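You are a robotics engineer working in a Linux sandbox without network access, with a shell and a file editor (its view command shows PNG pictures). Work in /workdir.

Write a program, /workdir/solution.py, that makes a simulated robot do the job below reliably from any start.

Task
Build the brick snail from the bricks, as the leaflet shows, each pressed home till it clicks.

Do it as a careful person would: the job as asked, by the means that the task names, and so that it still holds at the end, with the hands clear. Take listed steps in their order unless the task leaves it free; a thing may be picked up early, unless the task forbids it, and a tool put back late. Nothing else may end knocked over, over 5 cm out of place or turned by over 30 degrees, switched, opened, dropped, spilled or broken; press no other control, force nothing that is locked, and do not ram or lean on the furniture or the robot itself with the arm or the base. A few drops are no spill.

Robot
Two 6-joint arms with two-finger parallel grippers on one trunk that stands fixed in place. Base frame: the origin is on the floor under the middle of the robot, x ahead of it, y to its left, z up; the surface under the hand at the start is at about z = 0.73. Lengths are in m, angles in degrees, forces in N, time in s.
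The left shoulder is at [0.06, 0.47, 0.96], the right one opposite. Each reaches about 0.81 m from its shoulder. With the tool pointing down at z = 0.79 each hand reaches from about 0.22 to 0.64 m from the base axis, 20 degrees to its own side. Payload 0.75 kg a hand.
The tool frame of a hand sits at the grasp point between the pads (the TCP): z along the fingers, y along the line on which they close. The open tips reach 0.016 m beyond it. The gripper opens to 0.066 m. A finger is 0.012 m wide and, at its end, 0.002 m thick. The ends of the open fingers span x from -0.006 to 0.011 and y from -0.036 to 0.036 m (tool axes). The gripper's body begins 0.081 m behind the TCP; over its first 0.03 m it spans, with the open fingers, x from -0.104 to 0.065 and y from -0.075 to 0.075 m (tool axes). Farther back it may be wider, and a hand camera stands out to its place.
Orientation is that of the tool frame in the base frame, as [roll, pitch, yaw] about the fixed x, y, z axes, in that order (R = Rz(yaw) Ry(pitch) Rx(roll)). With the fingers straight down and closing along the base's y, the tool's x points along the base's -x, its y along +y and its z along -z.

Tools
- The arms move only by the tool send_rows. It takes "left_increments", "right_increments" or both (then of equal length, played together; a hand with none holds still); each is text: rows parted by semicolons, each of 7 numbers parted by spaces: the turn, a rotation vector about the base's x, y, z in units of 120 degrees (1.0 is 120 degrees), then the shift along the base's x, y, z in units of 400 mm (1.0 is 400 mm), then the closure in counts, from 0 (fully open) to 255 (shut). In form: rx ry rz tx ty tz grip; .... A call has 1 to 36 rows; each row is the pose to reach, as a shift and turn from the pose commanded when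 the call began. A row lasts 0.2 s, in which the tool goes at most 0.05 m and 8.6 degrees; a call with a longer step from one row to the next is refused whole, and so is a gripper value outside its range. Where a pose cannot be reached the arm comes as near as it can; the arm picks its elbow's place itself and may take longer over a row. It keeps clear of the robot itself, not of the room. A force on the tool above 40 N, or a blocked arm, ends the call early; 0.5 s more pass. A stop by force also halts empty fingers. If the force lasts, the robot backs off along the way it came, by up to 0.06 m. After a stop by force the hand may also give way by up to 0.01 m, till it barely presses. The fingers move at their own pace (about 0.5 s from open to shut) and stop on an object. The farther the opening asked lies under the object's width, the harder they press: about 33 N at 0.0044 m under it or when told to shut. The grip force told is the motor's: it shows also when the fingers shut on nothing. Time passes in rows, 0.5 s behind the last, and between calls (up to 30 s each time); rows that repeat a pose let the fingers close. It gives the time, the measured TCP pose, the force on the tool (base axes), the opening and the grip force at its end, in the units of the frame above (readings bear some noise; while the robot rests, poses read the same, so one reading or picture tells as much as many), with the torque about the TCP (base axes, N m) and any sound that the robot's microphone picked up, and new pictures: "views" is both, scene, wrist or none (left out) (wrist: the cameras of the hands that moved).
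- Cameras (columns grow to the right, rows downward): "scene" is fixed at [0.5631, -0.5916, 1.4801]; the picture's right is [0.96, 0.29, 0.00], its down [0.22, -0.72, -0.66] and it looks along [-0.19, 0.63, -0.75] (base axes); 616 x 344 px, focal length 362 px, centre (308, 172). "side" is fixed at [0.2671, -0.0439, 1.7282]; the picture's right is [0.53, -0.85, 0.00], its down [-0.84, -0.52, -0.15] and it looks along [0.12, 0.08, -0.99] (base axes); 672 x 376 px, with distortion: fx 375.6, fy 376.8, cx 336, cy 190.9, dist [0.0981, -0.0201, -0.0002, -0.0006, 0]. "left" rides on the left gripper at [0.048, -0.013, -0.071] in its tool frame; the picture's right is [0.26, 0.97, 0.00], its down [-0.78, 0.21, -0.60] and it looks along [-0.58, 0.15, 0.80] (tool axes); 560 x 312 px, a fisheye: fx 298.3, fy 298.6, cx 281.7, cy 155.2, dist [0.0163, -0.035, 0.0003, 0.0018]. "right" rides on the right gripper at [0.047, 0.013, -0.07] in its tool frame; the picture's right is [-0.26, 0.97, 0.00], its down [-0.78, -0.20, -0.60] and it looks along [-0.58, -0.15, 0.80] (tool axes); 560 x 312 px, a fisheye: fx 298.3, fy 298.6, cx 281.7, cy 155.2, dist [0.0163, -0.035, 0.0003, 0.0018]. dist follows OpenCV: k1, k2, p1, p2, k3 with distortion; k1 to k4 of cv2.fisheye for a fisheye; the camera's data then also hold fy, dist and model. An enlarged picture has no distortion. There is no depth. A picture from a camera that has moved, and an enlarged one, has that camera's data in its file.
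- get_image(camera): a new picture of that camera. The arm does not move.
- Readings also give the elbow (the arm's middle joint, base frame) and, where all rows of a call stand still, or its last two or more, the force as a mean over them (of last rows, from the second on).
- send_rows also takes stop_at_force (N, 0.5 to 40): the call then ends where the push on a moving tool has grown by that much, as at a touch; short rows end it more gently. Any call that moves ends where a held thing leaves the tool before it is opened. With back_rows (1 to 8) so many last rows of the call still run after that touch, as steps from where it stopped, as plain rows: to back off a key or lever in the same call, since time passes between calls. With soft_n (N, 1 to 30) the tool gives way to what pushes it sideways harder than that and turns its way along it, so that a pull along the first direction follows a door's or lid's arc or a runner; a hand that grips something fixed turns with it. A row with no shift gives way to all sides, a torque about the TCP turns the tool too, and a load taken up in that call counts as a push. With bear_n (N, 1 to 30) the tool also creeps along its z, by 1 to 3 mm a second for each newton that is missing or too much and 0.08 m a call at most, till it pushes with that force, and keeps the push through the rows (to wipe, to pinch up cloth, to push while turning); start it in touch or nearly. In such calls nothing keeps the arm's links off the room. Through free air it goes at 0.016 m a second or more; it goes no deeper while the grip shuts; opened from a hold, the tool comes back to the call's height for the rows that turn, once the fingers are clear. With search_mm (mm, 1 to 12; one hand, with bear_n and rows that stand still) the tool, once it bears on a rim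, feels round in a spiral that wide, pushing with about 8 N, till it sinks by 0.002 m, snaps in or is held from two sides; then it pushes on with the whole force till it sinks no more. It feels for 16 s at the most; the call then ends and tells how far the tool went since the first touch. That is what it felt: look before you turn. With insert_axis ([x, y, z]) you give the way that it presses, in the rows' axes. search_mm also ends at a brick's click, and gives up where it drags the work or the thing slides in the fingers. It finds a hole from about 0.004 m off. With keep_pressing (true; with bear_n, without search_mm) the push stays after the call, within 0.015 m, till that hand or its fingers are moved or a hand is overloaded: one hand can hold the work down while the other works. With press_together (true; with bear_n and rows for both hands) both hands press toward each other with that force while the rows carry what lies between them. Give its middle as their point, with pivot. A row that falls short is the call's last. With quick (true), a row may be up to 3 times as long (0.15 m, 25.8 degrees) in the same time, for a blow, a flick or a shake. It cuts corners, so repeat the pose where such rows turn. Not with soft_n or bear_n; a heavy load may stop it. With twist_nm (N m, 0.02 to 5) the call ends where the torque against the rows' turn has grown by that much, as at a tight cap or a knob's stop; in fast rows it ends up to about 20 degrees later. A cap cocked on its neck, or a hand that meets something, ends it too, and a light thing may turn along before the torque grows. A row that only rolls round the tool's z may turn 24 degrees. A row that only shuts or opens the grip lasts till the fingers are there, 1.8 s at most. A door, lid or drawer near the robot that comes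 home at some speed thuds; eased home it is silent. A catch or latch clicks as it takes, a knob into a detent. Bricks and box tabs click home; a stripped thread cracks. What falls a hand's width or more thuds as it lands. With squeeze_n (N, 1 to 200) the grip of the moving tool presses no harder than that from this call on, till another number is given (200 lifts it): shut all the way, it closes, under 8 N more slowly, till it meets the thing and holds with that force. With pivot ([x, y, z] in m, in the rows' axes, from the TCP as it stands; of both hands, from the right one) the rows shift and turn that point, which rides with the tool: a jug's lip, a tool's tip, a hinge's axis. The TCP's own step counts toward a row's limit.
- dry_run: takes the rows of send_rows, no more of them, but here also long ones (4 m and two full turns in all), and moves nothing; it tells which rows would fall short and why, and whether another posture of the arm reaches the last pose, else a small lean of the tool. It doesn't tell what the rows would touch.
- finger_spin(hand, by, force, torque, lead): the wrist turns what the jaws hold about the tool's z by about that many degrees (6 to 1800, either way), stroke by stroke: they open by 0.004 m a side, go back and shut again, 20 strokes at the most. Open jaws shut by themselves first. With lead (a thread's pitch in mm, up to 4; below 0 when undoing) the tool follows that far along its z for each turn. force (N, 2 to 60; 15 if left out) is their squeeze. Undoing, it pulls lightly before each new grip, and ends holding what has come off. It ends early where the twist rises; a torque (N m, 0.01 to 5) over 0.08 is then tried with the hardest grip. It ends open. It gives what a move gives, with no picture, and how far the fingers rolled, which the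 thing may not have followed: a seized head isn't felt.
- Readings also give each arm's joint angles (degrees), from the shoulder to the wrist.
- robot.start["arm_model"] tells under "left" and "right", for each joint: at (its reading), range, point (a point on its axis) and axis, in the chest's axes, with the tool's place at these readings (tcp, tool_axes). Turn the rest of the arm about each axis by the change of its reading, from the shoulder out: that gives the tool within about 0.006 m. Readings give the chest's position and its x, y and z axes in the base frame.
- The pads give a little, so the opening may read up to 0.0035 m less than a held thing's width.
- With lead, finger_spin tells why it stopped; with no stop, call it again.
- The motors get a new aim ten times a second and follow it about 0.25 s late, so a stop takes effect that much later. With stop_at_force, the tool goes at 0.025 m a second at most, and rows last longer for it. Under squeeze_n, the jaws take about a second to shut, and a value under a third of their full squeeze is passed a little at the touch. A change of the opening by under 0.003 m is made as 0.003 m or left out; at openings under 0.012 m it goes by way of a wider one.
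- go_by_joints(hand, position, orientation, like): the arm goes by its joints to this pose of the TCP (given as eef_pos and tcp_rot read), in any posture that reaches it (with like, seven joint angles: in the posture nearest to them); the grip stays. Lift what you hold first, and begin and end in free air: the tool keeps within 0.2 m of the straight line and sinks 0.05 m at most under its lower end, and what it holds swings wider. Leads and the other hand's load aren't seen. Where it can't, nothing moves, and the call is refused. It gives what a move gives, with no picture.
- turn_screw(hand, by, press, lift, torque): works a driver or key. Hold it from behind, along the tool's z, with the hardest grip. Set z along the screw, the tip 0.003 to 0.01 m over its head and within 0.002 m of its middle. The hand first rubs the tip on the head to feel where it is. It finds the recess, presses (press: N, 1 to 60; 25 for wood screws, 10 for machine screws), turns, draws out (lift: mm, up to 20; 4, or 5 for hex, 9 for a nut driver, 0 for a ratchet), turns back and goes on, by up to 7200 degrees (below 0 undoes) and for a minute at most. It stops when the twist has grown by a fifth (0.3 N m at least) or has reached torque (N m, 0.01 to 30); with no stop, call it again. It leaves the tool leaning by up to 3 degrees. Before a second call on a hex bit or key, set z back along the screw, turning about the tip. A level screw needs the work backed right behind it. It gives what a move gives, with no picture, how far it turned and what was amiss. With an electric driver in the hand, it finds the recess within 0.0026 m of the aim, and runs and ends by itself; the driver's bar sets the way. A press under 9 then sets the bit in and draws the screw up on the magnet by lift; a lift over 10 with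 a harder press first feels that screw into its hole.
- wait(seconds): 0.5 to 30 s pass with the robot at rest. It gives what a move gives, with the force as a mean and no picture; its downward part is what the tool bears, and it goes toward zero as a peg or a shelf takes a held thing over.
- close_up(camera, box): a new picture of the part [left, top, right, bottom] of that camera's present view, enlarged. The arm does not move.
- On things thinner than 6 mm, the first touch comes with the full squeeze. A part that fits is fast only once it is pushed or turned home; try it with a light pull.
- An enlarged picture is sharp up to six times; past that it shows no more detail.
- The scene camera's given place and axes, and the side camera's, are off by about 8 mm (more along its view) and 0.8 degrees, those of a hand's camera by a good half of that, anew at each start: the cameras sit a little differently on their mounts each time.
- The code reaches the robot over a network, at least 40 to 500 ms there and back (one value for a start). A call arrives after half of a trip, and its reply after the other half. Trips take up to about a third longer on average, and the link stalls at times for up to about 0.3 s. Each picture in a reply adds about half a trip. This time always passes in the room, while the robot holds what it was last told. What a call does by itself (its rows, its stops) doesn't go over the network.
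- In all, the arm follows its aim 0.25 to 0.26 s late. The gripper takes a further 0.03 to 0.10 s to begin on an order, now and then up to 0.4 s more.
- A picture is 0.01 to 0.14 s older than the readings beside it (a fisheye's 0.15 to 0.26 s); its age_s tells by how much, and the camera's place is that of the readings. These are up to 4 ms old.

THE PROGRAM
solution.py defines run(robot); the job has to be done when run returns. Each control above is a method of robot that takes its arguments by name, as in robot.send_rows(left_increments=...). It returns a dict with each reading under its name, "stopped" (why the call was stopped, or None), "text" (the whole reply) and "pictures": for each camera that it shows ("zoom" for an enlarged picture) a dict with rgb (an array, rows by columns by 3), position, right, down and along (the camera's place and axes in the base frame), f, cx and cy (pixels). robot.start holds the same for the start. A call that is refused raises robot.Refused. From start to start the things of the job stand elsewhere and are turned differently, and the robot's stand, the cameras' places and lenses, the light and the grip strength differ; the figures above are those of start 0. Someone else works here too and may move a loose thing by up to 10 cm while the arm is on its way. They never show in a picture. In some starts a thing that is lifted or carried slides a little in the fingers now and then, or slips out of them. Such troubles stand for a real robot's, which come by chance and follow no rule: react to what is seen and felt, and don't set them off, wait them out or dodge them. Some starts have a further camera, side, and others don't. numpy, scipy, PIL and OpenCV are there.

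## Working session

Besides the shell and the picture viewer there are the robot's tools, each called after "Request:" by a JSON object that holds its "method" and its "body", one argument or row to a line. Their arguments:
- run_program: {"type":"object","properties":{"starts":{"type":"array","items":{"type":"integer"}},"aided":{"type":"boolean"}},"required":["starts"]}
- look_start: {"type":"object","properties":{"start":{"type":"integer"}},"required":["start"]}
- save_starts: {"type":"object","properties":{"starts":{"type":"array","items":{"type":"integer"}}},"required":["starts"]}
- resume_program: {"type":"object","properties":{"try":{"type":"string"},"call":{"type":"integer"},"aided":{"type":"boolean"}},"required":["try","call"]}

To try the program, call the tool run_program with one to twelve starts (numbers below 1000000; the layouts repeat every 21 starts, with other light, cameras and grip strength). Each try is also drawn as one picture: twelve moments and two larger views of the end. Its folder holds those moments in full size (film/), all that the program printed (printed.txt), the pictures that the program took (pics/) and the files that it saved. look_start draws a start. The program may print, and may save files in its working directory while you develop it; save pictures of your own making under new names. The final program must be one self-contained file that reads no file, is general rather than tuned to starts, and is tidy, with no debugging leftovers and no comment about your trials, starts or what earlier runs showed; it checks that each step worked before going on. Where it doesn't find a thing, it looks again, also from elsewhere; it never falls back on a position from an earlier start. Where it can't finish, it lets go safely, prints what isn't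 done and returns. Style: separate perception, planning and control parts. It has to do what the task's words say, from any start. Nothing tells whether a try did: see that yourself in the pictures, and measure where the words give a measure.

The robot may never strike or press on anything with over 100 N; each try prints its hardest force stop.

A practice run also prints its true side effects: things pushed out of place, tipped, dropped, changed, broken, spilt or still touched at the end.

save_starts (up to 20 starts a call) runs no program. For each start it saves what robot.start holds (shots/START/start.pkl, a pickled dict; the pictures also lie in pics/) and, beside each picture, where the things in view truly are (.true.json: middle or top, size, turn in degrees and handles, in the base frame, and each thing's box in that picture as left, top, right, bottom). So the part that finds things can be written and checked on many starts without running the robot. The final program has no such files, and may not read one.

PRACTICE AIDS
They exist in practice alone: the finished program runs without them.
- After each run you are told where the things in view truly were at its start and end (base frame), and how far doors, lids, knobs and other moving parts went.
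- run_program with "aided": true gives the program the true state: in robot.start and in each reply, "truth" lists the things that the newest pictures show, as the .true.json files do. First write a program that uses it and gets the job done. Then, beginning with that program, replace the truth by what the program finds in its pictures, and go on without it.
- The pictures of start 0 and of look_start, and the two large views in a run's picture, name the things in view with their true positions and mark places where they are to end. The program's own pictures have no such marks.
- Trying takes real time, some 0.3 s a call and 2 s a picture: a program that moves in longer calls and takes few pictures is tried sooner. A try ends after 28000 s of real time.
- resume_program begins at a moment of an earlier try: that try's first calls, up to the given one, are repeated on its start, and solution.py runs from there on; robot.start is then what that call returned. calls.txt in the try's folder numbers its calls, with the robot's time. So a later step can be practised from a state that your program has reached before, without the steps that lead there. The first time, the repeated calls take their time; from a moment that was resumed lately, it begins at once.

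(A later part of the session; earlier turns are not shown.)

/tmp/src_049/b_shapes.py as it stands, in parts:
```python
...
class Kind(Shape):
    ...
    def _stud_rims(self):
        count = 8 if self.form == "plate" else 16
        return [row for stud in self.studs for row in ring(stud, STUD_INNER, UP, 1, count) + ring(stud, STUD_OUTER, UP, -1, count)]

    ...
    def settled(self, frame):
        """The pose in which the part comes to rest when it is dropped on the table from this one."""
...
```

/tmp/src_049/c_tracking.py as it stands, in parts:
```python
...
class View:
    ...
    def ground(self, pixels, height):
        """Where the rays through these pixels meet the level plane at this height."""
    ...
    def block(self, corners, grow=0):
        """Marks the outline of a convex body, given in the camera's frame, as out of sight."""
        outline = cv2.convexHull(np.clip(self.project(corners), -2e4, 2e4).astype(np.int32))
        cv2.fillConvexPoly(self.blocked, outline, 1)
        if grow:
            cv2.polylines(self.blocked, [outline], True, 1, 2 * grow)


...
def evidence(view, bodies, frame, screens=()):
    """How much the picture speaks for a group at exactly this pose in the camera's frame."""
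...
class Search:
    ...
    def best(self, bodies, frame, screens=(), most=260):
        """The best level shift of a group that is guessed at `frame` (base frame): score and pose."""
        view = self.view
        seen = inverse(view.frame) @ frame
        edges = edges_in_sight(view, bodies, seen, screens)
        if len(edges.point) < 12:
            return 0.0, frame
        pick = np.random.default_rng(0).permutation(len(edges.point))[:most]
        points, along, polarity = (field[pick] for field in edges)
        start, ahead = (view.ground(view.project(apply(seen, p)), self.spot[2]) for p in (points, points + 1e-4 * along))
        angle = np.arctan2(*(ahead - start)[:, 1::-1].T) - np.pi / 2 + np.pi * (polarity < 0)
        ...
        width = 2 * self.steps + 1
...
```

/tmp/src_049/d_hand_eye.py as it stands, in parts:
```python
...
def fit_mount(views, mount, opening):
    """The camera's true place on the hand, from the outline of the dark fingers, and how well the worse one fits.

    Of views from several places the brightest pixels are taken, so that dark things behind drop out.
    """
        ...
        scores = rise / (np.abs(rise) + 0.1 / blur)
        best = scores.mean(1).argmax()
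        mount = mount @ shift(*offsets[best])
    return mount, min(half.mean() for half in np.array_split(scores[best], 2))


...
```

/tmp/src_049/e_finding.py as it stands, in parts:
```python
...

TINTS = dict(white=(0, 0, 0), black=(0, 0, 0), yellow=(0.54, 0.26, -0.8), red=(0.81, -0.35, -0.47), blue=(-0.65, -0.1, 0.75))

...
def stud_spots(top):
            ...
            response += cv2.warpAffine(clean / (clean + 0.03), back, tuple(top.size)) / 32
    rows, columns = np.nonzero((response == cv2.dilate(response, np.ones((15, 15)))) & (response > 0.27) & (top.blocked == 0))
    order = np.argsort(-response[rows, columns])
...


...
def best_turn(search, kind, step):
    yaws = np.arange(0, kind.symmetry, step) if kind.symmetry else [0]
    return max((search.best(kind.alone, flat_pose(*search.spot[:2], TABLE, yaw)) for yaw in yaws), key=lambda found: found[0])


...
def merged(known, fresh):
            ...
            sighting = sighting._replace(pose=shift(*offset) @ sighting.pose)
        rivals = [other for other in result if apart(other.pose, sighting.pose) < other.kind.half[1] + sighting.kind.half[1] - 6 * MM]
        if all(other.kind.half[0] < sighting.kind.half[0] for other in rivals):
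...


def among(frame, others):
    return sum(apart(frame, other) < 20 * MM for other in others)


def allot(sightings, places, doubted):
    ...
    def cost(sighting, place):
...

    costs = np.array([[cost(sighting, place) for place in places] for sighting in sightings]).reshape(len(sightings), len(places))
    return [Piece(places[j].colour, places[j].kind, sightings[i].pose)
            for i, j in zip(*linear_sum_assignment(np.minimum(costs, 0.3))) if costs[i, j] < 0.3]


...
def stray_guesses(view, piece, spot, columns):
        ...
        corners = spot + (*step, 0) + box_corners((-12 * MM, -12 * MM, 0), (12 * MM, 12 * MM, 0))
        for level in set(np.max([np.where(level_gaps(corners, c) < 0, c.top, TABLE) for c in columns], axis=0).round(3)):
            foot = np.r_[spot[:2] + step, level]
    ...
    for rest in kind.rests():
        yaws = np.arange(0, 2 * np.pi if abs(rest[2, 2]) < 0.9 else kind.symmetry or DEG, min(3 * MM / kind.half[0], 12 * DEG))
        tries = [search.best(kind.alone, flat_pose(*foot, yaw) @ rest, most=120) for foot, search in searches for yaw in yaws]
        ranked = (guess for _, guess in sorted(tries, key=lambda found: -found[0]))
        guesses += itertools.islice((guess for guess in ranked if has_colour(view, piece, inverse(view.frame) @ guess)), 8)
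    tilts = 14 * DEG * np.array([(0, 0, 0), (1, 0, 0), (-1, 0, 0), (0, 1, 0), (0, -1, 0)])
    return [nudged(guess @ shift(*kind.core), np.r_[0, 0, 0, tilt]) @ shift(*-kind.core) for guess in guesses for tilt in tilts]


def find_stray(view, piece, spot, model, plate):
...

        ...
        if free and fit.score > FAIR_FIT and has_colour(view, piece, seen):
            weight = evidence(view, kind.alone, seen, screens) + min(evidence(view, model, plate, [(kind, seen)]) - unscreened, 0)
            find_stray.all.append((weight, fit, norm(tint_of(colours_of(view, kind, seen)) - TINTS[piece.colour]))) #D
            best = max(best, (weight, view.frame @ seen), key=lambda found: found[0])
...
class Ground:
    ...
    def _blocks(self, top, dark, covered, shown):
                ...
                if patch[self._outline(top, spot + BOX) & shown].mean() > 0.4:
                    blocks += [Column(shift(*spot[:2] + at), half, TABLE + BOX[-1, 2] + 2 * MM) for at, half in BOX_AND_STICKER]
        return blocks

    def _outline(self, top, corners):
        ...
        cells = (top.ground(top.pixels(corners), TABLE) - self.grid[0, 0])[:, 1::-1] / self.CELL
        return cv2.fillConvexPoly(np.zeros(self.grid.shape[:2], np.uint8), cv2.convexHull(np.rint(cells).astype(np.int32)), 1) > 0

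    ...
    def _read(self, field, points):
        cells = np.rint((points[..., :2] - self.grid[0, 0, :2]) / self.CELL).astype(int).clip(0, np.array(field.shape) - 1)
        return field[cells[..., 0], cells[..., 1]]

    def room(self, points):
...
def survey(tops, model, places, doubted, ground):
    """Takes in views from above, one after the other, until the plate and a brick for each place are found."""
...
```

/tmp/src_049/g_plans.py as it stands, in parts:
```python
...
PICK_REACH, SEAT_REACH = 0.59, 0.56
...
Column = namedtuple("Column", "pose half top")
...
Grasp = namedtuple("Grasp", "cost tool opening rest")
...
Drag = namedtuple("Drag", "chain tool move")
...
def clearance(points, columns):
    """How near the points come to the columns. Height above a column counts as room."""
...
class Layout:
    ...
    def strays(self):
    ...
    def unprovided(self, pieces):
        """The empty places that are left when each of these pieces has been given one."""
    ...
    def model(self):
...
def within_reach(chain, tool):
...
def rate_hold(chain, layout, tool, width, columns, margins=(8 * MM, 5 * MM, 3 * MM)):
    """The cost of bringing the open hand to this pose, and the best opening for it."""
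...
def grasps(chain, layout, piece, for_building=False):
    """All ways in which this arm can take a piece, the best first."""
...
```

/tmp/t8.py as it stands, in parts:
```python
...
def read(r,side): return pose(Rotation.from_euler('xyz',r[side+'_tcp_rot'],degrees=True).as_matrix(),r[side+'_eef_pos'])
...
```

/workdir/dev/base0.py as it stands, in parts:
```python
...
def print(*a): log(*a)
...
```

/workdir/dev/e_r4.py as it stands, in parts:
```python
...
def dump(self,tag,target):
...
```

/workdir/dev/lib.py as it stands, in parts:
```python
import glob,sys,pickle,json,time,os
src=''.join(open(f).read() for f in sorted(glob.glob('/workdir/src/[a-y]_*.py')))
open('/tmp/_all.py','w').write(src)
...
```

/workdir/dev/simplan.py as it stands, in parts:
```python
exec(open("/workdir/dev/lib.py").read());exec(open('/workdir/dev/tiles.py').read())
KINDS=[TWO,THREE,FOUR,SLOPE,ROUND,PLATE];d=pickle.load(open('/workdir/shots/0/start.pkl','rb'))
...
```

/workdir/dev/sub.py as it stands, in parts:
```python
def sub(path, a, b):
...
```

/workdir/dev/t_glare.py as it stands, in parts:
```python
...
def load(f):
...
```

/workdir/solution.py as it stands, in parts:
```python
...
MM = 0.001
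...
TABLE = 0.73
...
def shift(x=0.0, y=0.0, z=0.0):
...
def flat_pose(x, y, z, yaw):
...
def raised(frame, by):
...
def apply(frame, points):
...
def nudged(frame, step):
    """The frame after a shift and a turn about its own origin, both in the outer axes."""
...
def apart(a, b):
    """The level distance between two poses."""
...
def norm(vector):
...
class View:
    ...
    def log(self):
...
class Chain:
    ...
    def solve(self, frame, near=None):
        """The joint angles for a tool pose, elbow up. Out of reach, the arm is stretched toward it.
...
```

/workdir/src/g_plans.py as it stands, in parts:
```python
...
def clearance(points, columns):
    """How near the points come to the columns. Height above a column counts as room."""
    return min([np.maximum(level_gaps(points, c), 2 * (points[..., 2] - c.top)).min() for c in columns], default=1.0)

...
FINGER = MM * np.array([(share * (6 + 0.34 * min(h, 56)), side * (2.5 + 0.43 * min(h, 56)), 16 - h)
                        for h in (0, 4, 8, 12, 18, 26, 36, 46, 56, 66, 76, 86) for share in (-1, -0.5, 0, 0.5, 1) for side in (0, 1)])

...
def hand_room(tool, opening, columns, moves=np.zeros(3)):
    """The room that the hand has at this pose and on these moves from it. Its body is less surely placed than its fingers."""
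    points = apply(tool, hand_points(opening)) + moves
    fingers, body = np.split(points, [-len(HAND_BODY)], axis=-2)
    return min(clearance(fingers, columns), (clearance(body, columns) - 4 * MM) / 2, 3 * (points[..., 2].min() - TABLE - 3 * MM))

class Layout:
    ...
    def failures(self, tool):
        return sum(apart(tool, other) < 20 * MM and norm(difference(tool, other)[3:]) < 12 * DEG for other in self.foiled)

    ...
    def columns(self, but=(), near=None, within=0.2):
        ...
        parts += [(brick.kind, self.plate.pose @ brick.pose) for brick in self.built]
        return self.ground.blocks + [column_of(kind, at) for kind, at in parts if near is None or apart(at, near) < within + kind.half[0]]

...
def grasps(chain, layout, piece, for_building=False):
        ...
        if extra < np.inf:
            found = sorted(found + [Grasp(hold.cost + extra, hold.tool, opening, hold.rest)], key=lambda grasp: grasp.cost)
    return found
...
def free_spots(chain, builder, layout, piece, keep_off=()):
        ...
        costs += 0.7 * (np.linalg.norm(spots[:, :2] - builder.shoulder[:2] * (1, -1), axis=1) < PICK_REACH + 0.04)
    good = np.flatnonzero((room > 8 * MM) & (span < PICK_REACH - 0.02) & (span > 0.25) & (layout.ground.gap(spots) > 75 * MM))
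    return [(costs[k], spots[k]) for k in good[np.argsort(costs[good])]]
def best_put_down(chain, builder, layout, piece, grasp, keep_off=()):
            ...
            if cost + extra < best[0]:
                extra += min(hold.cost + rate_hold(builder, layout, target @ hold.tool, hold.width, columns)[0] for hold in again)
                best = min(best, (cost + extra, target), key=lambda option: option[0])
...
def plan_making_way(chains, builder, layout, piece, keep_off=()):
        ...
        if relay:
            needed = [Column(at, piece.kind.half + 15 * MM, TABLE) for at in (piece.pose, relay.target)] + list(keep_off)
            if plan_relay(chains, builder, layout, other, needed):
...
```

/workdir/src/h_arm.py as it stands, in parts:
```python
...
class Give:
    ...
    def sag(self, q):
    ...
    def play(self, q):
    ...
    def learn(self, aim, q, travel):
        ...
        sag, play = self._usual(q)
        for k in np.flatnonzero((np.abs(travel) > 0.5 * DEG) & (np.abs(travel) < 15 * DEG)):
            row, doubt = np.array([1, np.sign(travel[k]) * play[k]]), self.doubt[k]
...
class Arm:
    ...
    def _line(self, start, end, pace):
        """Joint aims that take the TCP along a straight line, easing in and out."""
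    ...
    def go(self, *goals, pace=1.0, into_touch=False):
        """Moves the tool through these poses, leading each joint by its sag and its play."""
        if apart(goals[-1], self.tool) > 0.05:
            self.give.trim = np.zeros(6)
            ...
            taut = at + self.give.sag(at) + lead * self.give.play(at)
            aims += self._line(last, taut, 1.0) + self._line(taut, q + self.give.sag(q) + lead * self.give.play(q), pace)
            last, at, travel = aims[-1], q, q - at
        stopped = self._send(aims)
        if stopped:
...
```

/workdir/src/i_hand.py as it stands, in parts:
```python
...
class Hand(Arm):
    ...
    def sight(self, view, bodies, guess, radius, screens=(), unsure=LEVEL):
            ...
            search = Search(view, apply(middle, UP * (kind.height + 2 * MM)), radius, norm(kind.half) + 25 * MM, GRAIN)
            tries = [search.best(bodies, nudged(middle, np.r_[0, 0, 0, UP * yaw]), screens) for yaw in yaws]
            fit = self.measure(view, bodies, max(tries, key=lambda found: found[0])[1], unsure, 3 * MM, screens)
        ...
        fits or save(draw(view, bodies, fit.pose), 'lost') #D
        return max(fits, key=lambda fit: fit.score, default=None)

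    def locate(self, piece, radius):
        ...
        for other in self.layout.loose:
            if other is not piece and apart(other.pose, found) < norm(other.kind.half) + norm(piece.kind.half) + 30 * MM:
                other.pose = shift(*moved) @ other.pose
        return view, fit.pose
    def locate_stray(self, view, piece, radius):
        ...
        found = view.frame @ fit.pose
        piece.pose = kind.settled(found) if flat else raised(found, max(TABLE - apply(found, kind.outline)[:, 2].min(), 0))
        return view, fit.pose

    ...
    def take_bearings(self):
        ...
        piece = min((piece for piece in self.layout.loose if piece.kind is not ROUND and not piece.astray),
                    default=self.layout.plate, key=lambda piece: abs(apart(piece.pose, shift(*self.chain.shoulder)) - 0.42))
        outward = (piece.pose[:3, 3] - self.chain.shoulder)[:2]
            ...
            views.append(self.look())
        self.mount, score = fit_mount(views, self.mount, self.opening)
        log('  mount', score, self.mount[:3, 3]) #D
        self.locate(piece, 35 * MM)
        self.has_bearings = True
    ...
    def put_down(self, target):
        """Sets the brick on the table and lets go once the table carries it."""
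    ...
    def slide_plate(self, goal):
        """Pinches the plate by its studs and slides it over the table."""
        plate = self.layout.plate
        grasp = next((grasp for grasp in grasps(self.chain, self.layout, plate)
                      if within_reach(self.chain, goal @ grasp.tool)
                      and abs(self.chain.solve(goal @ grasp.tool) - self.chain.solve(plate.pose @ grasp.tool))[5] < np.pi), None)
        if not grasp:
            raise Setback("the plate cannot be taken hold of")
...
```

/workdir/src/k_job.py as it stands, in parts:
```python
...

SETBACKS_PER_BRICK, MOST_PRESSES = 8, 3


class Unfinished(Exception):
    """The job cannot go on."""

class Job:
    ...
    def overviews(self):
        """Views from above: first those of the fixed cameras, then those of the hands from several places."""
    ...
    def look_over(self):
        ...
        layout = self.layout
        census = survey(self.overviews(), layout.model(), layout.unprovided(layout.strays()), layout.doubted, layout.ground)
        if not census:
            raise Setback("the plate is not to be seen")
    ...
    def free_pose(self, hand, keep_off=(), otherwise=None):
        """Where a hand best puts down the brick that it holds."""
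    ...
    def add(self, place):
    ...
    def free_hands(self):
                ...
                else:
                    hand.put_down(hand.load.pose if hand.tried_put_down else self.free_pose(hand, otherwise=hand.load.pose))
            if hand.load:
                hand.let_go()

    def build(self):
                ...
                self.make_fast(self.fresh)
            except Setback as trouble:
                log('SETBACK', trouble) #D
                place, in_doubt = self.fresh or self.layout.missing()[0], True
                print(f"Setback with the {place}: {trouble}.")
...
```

```bash
cd /workdir; sed -n 346,500p src/g_plans.py
```

```text
def touches(chain, layout, piece):
    """Poses, in a brick's frame, in which the shut fingers rest between its studs, with costs, the best first."""
    studs, found = piece.kind.studs, []
    columns = layout.columns([piece], piece.pose)
    gaps = [studs.mean(0)] if len(studs) <= 4 else [studs[k:k + 4].mean(0) for k in range(0, len(studs) - 2, 2)]
    outward = np.arctan2(*(piece.pose[:3, 3] - chain.shoulder)[1::-1])
    ways = [np.pi, *(outward + np.arange(-40, 41, 10) * DEG)]
    for gap, way, lean in itertools.product(gaps, ways, np.arange(0, 41, 5) * DEG):
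        tips = flat_pose(*gap[:2], piece.kind.height, way - yaw_of(piece.pose)) @ pose(turn((0, -lean, 0)))
        tips = tips @ shift(5 * MM * np.sin(lean))
        tool = raised(tips, 3 * MM * np.sin(lean)) @ shift(z=FINGER_TIP) @ DOWN
        for hold in (tool @ flat_pose(0, 0, 0, roll) for roll in np.arange(4) * np.pi / 2):
            at = piece.pose @ hold
            cost = (lean / (25 * DEG)) ** 2 + abs(at[2, 1]) + strain(chain, at) + 3 * layout.failures(at)
            if cost < np.inf:
                found.append((cost + cramp(hand_room(at, 0, columns)), hold))
    return sorted((option for option in found if option[0] < np.inf), key=lambda option: option[0])


def plan_drag(chains, layout, piece):
    """How a brick that cannot be gripped where it lies is best drawn over the table by the finger ends, or None."""
    columns, others = layout.columns([piece], piece.pose), layout.without(piece)
    outline = apply(piece.pose, piece.kind.point[~piece.kind.on_rim][::4]) * (1, 1, 0)
    cramped = min(clearance(outline, columns), 12 * MM) - 0.1 * MM
    options = {chain: touches(chain, layout, piece)[:6] for chain in chains}
    best = np.inf, None
    for length, angle in itertools.product(np.arange(30, 120, 20) * MM, np.arange(0, 360, 20) * DEG):
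        move = length * np.array([np.cos(angle), np.sin(angle), 0])
        steps = np.linspace(0, move, 8)[:, None]
        if min(clearance(outline + steps, columns), layout.ground.room(outline + move).min()) < cramped:
            continue
        moved = Piece(piece.colour, piece.kind, shift(*move) @ piece.pose)
        drags = [(cost + 10 * length + cramp(hand_room(piece.pose @ tool, 0, columns, steps[1:])), Drag(chain, tool, move))
                 for chain in chains for cost, tool in options[chain] if within_reach(chain, moved.pose @ tool)]
        cost, drag = min(drags, key=lambda option: option[0], default=(np.inf, None))
        if cost < best[0]:
            then = min((grasp.cost for chain in chains for grasp in grasps(chain, others, moved)[:1]), default=np.inf)
            best = min(best, (cost + then if then < RISKY else np.inf, drag), key=lambda option: option[0])
    return best[1]


def seat_margins(chain, plate, places, moves=np.zeros((1, 3))):
    """For each move of the plate from this pose: by how much all these places are then well within reach."""
    seats = np.array([(plate @ place.pose)[:3, 3] for place in places]) + moves[:, None]
    wrists = seats + UP * (GRIP_DEPTH + FINGER_TIP + 10 * MM + chain.tool)
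    return np.minimum(SEAT_REACH - np.linalg.norm(wrists - chain.shoulder, axis=2), seats[..., 0] - BODY_FRONT - 30 * MM).min(1)


def sweep(start, goal):
    """Columns over the ground that the plate covers on its way."""
    step = difference(goal, start)
    return [Column(nudged(start, share * step), PLATE.half, TABLE + PLATE_HEIGHT) for share in np.linspace(0, 1, 6)]


def in_the_way(layout, goal):
    path = sweep(layout.plate.pose, goal)
    outlines = [apply(piece.pose, piece.kind.corners) for piece in layout.loose]
    return [piece for piece, corners in zip(layout.loose, outlines)
            if min(level_gaps(corners, column).min() for column in path) < 12 * MM]


def plan_site(chains, layout):
    """The arm that builds, and the plate's pose now and for building; a bare plate has no front or back."""
    options = []
    ticks = np.arange(-14, 15) * 15 * MM
    moves = np.array(list(itertools.product(ticks, ticks, [0])))
    outline = PLATE.point[~PLATE.on_rim][::8]
    for chain, twin in itertools.product(chains, [np.eye(4)] if layout.built else PLATE.twins()):
        start = layout.plate.pose @ twin
        out_of_reach = sum(apart(piece.pose, shift(*chain.shoulder)) > PICK_REACH - 0.02 for piece in layout.loose)
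        if seat_margins(chain, start, layout.missing()) > 0:
            options.append((0.3 * out_of_reach, chain, start, start))
        for yaw in np.arange(-60, 61, 15) * DEG:
            turned = nudged(start, np.r_[0, 0, 0, UP * yaw])
            margins = seat_margins(chain, turned, layout.missing(), moves)
            on_table = layout.ground.room(apply(turned, outline) + moves[:, None]).min(1) > 12 * MM
            for move in moves[on_table & (margins > 12 * MM) & (margins < 60 * MM)]:
                options.append((0.3 * out_of_reach + 1 + 12 * norm(move) + abs(yaw), chain, start, shift(*move) @ turned))
    best = np.inf, None
    for cost, chain, start, goal in sorted(options, key=lambda option: option[0]):
        if cost > best[0]:
            break
        if goal is not start:
            cost += len(in_the_way(layout, goal @ inverse(start) @ layout.plate.pose))
            if layout.ground.gap(apply(goal, outline)).min() < 45 * MM:
                continue
        best = min(best, (cost, (chain, start, goal)), key=lambda option: option[0])
    return best[1]


def passing_height(chain, layout, start, goal, points):
    """The height at which the TCP takes these points of the hand and its load clear over all on the way."""
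    postures = np.linspace(chain.solve(start), chain.solve(goal), 13)
    relative = np.concatenate([points @ chain.forward(q)[:3, :3].T for q in postures])
    radius = np.linalg.norm(relative[:, :2], axis=1)
    path = np.linspace(start[:3, 3], goal[:3, 3], 40)
    height = TABLE + BRICK_HEIGHT + STUD_HEIGHT - relative[:, 2].min()
    for column in layout.columns():
        near = radius > level_gaps(path, column).min() - 20 * MM
        if near.any():
            height = max(height, column.top - relative[near, 2].min())
    return height + 14 * MM


def viewpoints(chains, layout, spot):
    """Two ways, as (chain, tool pose), to look at a spot on the table from near by and from opposite sides."""
    tops = [column.top for column in layout.columns() if level_gaps(spot, column) < 0.11]
    height = max(tops + [STUD_LEVEL]) + 65 * MM
    options = []
    for chain, yaw in itertools.product(chains, np.arange(12) * 30 * DEG):
        tool = flat_pose(*spot[:2], height, yaw) @ shift(-0.2 * (height - TABLE)) @ DOWN
        if within_reach(chain, tool):
            options.append((strain(chain, tool), chain, tool))
    found = []
    for _ in range(min(len(options), 2)):
        found.append(min(options, key=lambda option: option[0] + sum(
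            2 * tool[:3, 0] @ option[2][:3, 0] + (chain is not option[1]) for chain, tool in found))[1:])
    return found


def hiding_places(layout, piece):
    """Spots where a brick like this may lie that was not made out from afar, the likeliest first."""
    litter = [item.spot for item in layout.ground.litter if norm(item.tint - TINTS[piece.colour]) < 0.7]
    on_the_plate = apply(layout.plate.pose, [(x, 0, 0) for x in (-55 * MM, 55 * MM)])
    return litter[:6] + list(on_the_plate) + [frame[:3, 3] for frame in layout.doubted[-1:]]


def open_side(layout, place):
    """The direction, in the plate's frame, that leads away from a place's neighbours in its layer."""
    offsets = [place.pose[:3, 3] - brick.pose[:3, 3] for brick in layout.built]
    beside = [offset for offset in offsets if abs(offset[2]) < 1 * MM]
    return unit(min(beside, key=norm)) if beside else np.array([1.0, 0, 0])


def pressing_spot(place):
    """Where the finger ends best press on a brick's studs, in the plate's frame."""
    studs = apply(place.pose, place.kind.studs.mean(0))
    return studs if place.kind is SLOPE else np.r_[footing(place)[:2], studs[2]]


def topmost(layout):
    """The built bricks that can be pressed from above, the latest first, but those on the overhang last."""
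    def covers(upper, lower):
        return (upper.pose[2, 3] > lower.pose[2, 3]
                and level_gaps(pressing_spot(lower), column_of(upper.kind, upper.pose)) < PITCH - 1 * MM)

    bare = [brick for brick in reversed(layout.built) if not any(covers(other, brick) for other in layout.built)]
    return sorted(bare, key=lambda brick: brick.kind is ROUND)
```

```bash
cd /workdir; dev/mk.sh final; cp solution.py /tmp/before_wrap.py; cat > /tmp/ed.py <<'EOF'
import sys; sys.path.insert(0,'/workdir/dev')
from sub import *
def brk(path, line_start, at, indent):
    """break the unique line containing line_start before the text `at`"""
    p='/workdir/src/'+path
    L=open(p).read().split('\n')
    ks=[k for k,l in enumerate(L) if line_start in l]
    assert len(ks)==1,(path,line_start,ks)
    l=L[ks[0]]
    assert l.count(at)==1,(l,at)
    i=l.index(at)
    if isinstance(indent,str):
        assert indent in l
        indent=l.index(indent)+len(indent)
    L[ks[0]:ks[0]+1]=[l[:i].rstrip(),' '*indent+l[i:]]
    open(p,'w').write('\n'.join(L))
brk('b_shapes.py','return [row for stud in self.studs','for row in ring','return [')
brk('c_tracking.py','start, ahead = (view.ground','for p in (points','ahead = (')
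brk('e_finding.py','TINTS = dict(','yellow=','dict(')
brk('e_finding.py','rows, columns = np.nonzero','& (response > 0.27)','np.nonzero(')
brk('e_finding.py','return max((search.best(kind.alone','key=lambda','return max(')
brk('e_finding.py','rivals = [other for other in result','if apart(','rivals = [')
sub('src/e_finding.py','''    costs = np.array([[cost(sighting, place) for place in places] for sighting in sightings]).reshape(len(sightings), len(places))
''','''    costs = np.array([[cost(sighting, place) for place in places]
                      for sighting in sightings]).reshape(len(sightings), len(places))
''')
brk('e_finding.py','for level in set(np.max(','for c in columns','np.max([')
brk('e_finding.py','yaws = np.arange(0, 2 * np.pi if','min(3 * MM','np.arange(')
brk('e_finding.py','tries = [search.best(kind.alone, flat_pose(*foot','for foot, search','tries = [')
brk('e_finding.py','guesses += itertools.islice','if has_colour','islice((')
brk('e_finding.py','return [nudged(guess @ shift(*kind.core)','for guess in guesses','return [')
sub('src/e_finding.py','''            weight = evidence(view, kind.alone, seen, screens) + min(evidence(view, model, plate, [(kind, seen)]) - unscreened, 0)
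''','''            weight = (evidence(view, kind.alone, seen, screens)
                      + min(evidence(view, model, plate, [(kind, seen)]) - unscreened, 0))
''')
brk('e_finding.py','blocks += [Column(shift(*spot[:2] + at)','for at, half','blocks += [')
brk('e_finding.py','return cv2.fillConvexPoly(np.zeros(self.grid','cv2.convexHull','fillConvexPoly(')
brk('g_plans.py','for h in (0, 4, 8, 12, 18','for share in',24)
brk('g_plans.py','return min(clearance(fingers, columns)','3 * (points','return min(')
brk('g_plans.py','return sum(apart(tool, other) < 20','for other in self.foiled','return sum(')
brk('g_plans.py','return self.ground.blocks + [column_of','if near is None','blocks + [')
brk('g_plans.py','found = sorted(found + [Grasp(','key=lambda','sorted(')
brk('g_plans.py','good = np.flatnonzero((room > 8','& (layout.ground.gap','flatnonzero(')
brk('g_plans.py','extra += min(hold.cost + rate_hold(builder','for hold in again','+= min(')
brk('g_plans.py','needed = [Column(at, piece.kind.half','for at in (piece','needed = [')
brk('g_plans.py','drags = [(cost + 10 * length','Drag(chain','drags = [(')
brk('g_plans.py','return np.minimum(SEAT_REACH - np.linalg','seats[..., 0]','np.minimum(')
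brk('g_plans.py','options.append((0.3 * out_of_reach + 1 +','chain, start, shift','append((')
brk('i_hand.py','default=self.layout.plate, key=lambda piece','key=lambda',20)
EOF
python3 /tmp/ed.py; dev/mk.sh final; python3 - <<'EOF'
import ast
a=ast.dump(ast.parse(open('/tmp/before_wrap.py').read())); b=ast.dump(ast.parse(open('/workdir/solution.py').read())); print('same tree',a==b)
EOF
cat > /tmp/ed2.py <<'EOF'
import sys; sys.path.insert(0,'/workdir/dev')
from sub import *
sub('src/e_finding.py','''        cells = np.rint((points[..., :2] - self.grid[0, 0, :2]) / self.CELL).astype(int).clip(0, np.array(field.shape) - 1)
''','''        cells = np.rint((points[..., :2] - self.grid[0, 0, :2]) / self.CELL).astype(int)
        cells = cells.clip(0, np.array(field.shape) - 1)
''')
sub('src/g_plans.py','''    """The room that the hand has at this pose and on these moves from it. Its body is less surely placed than its fingers."""
''','''    """The hand's room at this pose and on these moves from it. Its body is less surely placed than its fingers."""
''')
sub('src/h_arm.py','''            aims += self._line(last, taut, 1.0) + self._line(taut, q + self.give.sag(q) + lead * self.give.play(q), pace)
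''','''            aims += self._line(last, taut, 1.0)
            aims += self._line(taut, q + self.give.sag(q) + lead * self.give.play(q), pace)
''')
sub('src/i_hand.py','''            if other is not piece and apart(other.pose, found) < norm(other.kind.half) + norm(piece.kind.half) + 30 * MM:
''','''            gap = apart(other.pose, found) - norm(other.kind.half) - norm(piece.kind.half)
            if other is not piece and gap < 30 * MM:
''')
sub('src/i_hand.py','''        piece.pose = kind.settled(found) if flat else raised(found, max(TABLE - apply(found, kind.outline)[:, 2].min(), 0))
''','''        sunk = max(TABLE - apply(found, kind.outline)[:, 2].min(), 0)
        piece.pose = kind.settled(found) if flat else raised(found, sunk)
''')
sub('src/i_hand.py','''        plate = self.layout.plate
        grasp = next((grasp for grasp in grasps(self.chain, self.layout, plate)
                      if within_reach(self.chain, goal @ grasp.tool)
                      and abs(self.chain.solve(goal @ grasp.tool) - self.chain.solve(plate.pose @ grasp.tool))[5] < np.pi), None)
''','''        plate, solve = self.layout.plate, self.chain.solve
        grasp = next((grasp for grasp in grasps(self.chain, self.layout, plate)
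                      if within_reach(self.chain, goal @ grasp.tool)
                      and abs(solve(goal @ grasp.tool) - solve(plate.pose @ grasp.tool))[5] < np.pi), None)
''')
sub('src/k_job.py','''        census = survey(self.overviews(), layout.model(), layout.unprovided(layout.strays()), layout.doubted, layout.ground)
''','''        places = layout.unprovided(layout.strays())
        census = survey(self.overviews(), layout.model(), places, layout.doubted, layout.ground)
''')
sub('src/k_job.py','''                else:
                    hand.put_down(hand.load.pose if hand.tried_put_down else self.free_pose(hand, otherwise=hand.load.pose))
''','''                elif hand.tried_put_down:
                    hand.put_down(hand.load.pose)
                else:
                    hand.put_down(self.free_pose(hand, otherwise=hand.load.pose))
''')
EOF
python3 /tmp/ed2.py; dev/mk.sh final; awk 'length>120{print FNR": "$0}' solution.py; python3 -m pyflakes solution.py 2>&1 | head; grep -n "log(\|save(\|draw(\|checkpoint\|dump_view\|#D\|open(\|pickle\|truth" solution.py; wc -l solution.py
```

```text
built
built
same tree True
built
python3.13: No module named pyflakes
340:    def log(self):
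341:        return np.log(self.rgb.astype(np.float32) + 10)
2553:    def withdraw(self):
2578:    job.withdraw()
2579 solution.py
```

```bash
cd /workdir; cat > /tmp/ed.py <<'EOF'
import sys; sys.path.insert(0,'/workdir/dev')
from sub import *
sub('src/k_job.py','''class Unfinished(Exception):
''','''# A fit or a plan that breaks down on a poor picture is dealt with like any other setback.
TROUBLES = Setback, ValueError, LookupError, RuntimeError, StopIteration, cv2.error


class Unfinished(Exception):
''')
sub('src/k_job.py','''SETBACKS_PER_BRICK, MOST_PRESSES = 8, 3


''','''SETBACKS_PER_BRICK, MOST_PRESSES = 8, 3
''')
sub('src/k_job.py','''            except Setback as trouble:
                log('SETBACK', trouble) #D
''','''            except TROUBLES as trouble:
                log('SETBACK', trouble, '' if isinstance(trouble, Setback) else __import__('traceback').format_exc()) #D
''')
sub('src/k_job.py','''            except Setback as trouble:
                print(f"Setback in withdrawing''','''            except TROUBLES as trouble:
                print(f"Setback in withdrawing''')
EOF
python3 /tmp/ed.py; dev/mk.sh final; python3 - <<'EOF'
import ast,re,builtins,symtable
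from scipy.spatial import QhullError
print(QhullError.__mro__)
src=open('/workdir/solution.py').read(); t=ast.parse(src)
top=set()
for n in t.body:
    if isinstance(n,(ast.FunctionDef,ast.ClassDef)): top.add(n.name)
    elif isinstance(n,ast.Assign):
        for x in ast.walk(n):
            if isinstance(x,ast.Name) and isinstance(x.ctx,ast.Store): top.add(x.id)
    elif isinstance(n,(ast.Import,ast.ImportFrom)):
        for a in n.names: top.add((a.asname or a.name).split('.')[0])
loads=[x.id for x in ast.walk(t) if isinstance(x,ast.Name) and isinstance(x.ctx,ast.Load)]
attrs=[x.attr for x in ast.walk(t) if isinstance(x,ast.Attribute) and isinstance(x.ctx,ast.Load)]
print('unused top',[n for n in top if n not in loads])
for c in t.body:
    if isinstance(c,ast.ClassDef):
        for m in c.body:
            if isinstance(m,ast.FunctionDef) and m.name not in attrs and not m.name.startswith('__'): print('unused method',c.name,m.name)
print('attrs never read',{x.attr for x in ast.walk(t) if isinstance(x,ast.Attribute) and isinstance(x.ctx,ast.Store)}-set(attrs))
def walk(st):
    for s in st.get_symbols():
        if s.is_global() and s.is_referenced() and s.get_name() not in top and not hasattr(builtins,s.get_name()): print('undefined',st.get_name(),s.get_name())
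    for ch in st.get_children(): walk(ch)
walk(symtable.symtable(src,'s','exec'))
for f in ast.walk(t):
    if isinstance(f,ast.FunctionDef):
        st={x.id for x in ast.walk(f) if isinstance(x,ast.Name) and isinstance(x.ctx,ast.Store)}|{a.arg for a in f.args.args}
        ld={x.id for x in ast.walk(f) if isinstance(x,ast.Name) and isinstance(x.ctx,ast.Load)}
        u=st-ld-{'_','self'}
        if u: print('unused local',f.name,u)
EOF
sed -n '/^# Control: the job/,/^class Job/p' solution.py
```

```text
built
(<class 'scipy.spatial._qhull.QhullError'>, <class 'RuntimeError'>, <class 'Exception'>, <class 'BaseException'>, <class 'object'>)
unused top ['run']
attrs never read set()
unused local take_bearings {'score'}
# Control: the job.
# ======================================================================================

SETBACKS_PER_BRICK, MOST_PRESSES = 8, 3
# A fit or a plan that breaks down on a poor picture is dealt with like any other setback.
TROUBLES = Setback, ValueError, LookupError, RuntimeError, StopIteration, cv2.error


class Unfinished(Exception):
    """The job cannot go on."""


class Job:
```

```bash
cd /workdir; cat > /tmp/ed.py <<'EOF'
import sys; sys.path.insert(0,'/workdir/dev')
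from sub import *
sub('src/d_hand_eye.py','''from the outline of the dark fingers, and how well the worse one fits.
''','''from the outline of the dark fingers.
''')
sub('src/d_hand_eye.py','''        best = scores.mean(1).argmax()
        mount = mount @ shift(*offsets[best])
    return mount, min(half.mean() for half in np.array_split(scores[best], 2))
''','''        mount = mount @ shift(*offsets[scores.mean(1).argmax()])
    return mount
''')
sub('src/i_hand.py','''        self.mount, score = fit_mount(views, self.mount, self.opening)
        log('  mount', score, self.mount[:3, 3]) #D
''','''        self.mount = fit_mount(views, self.mount, self.opening)
        log('  mount', self.mount[:3, 3]) #D
''')
EOF
python3 /tmp/ed.py; dev/mk.sh; rm -rf /tmp/src_052; cp -r src /tmp/src_052; df -h /workdir | tail -1
```

```text
built
/dev/vda        252G   11G   71G  13% /
```

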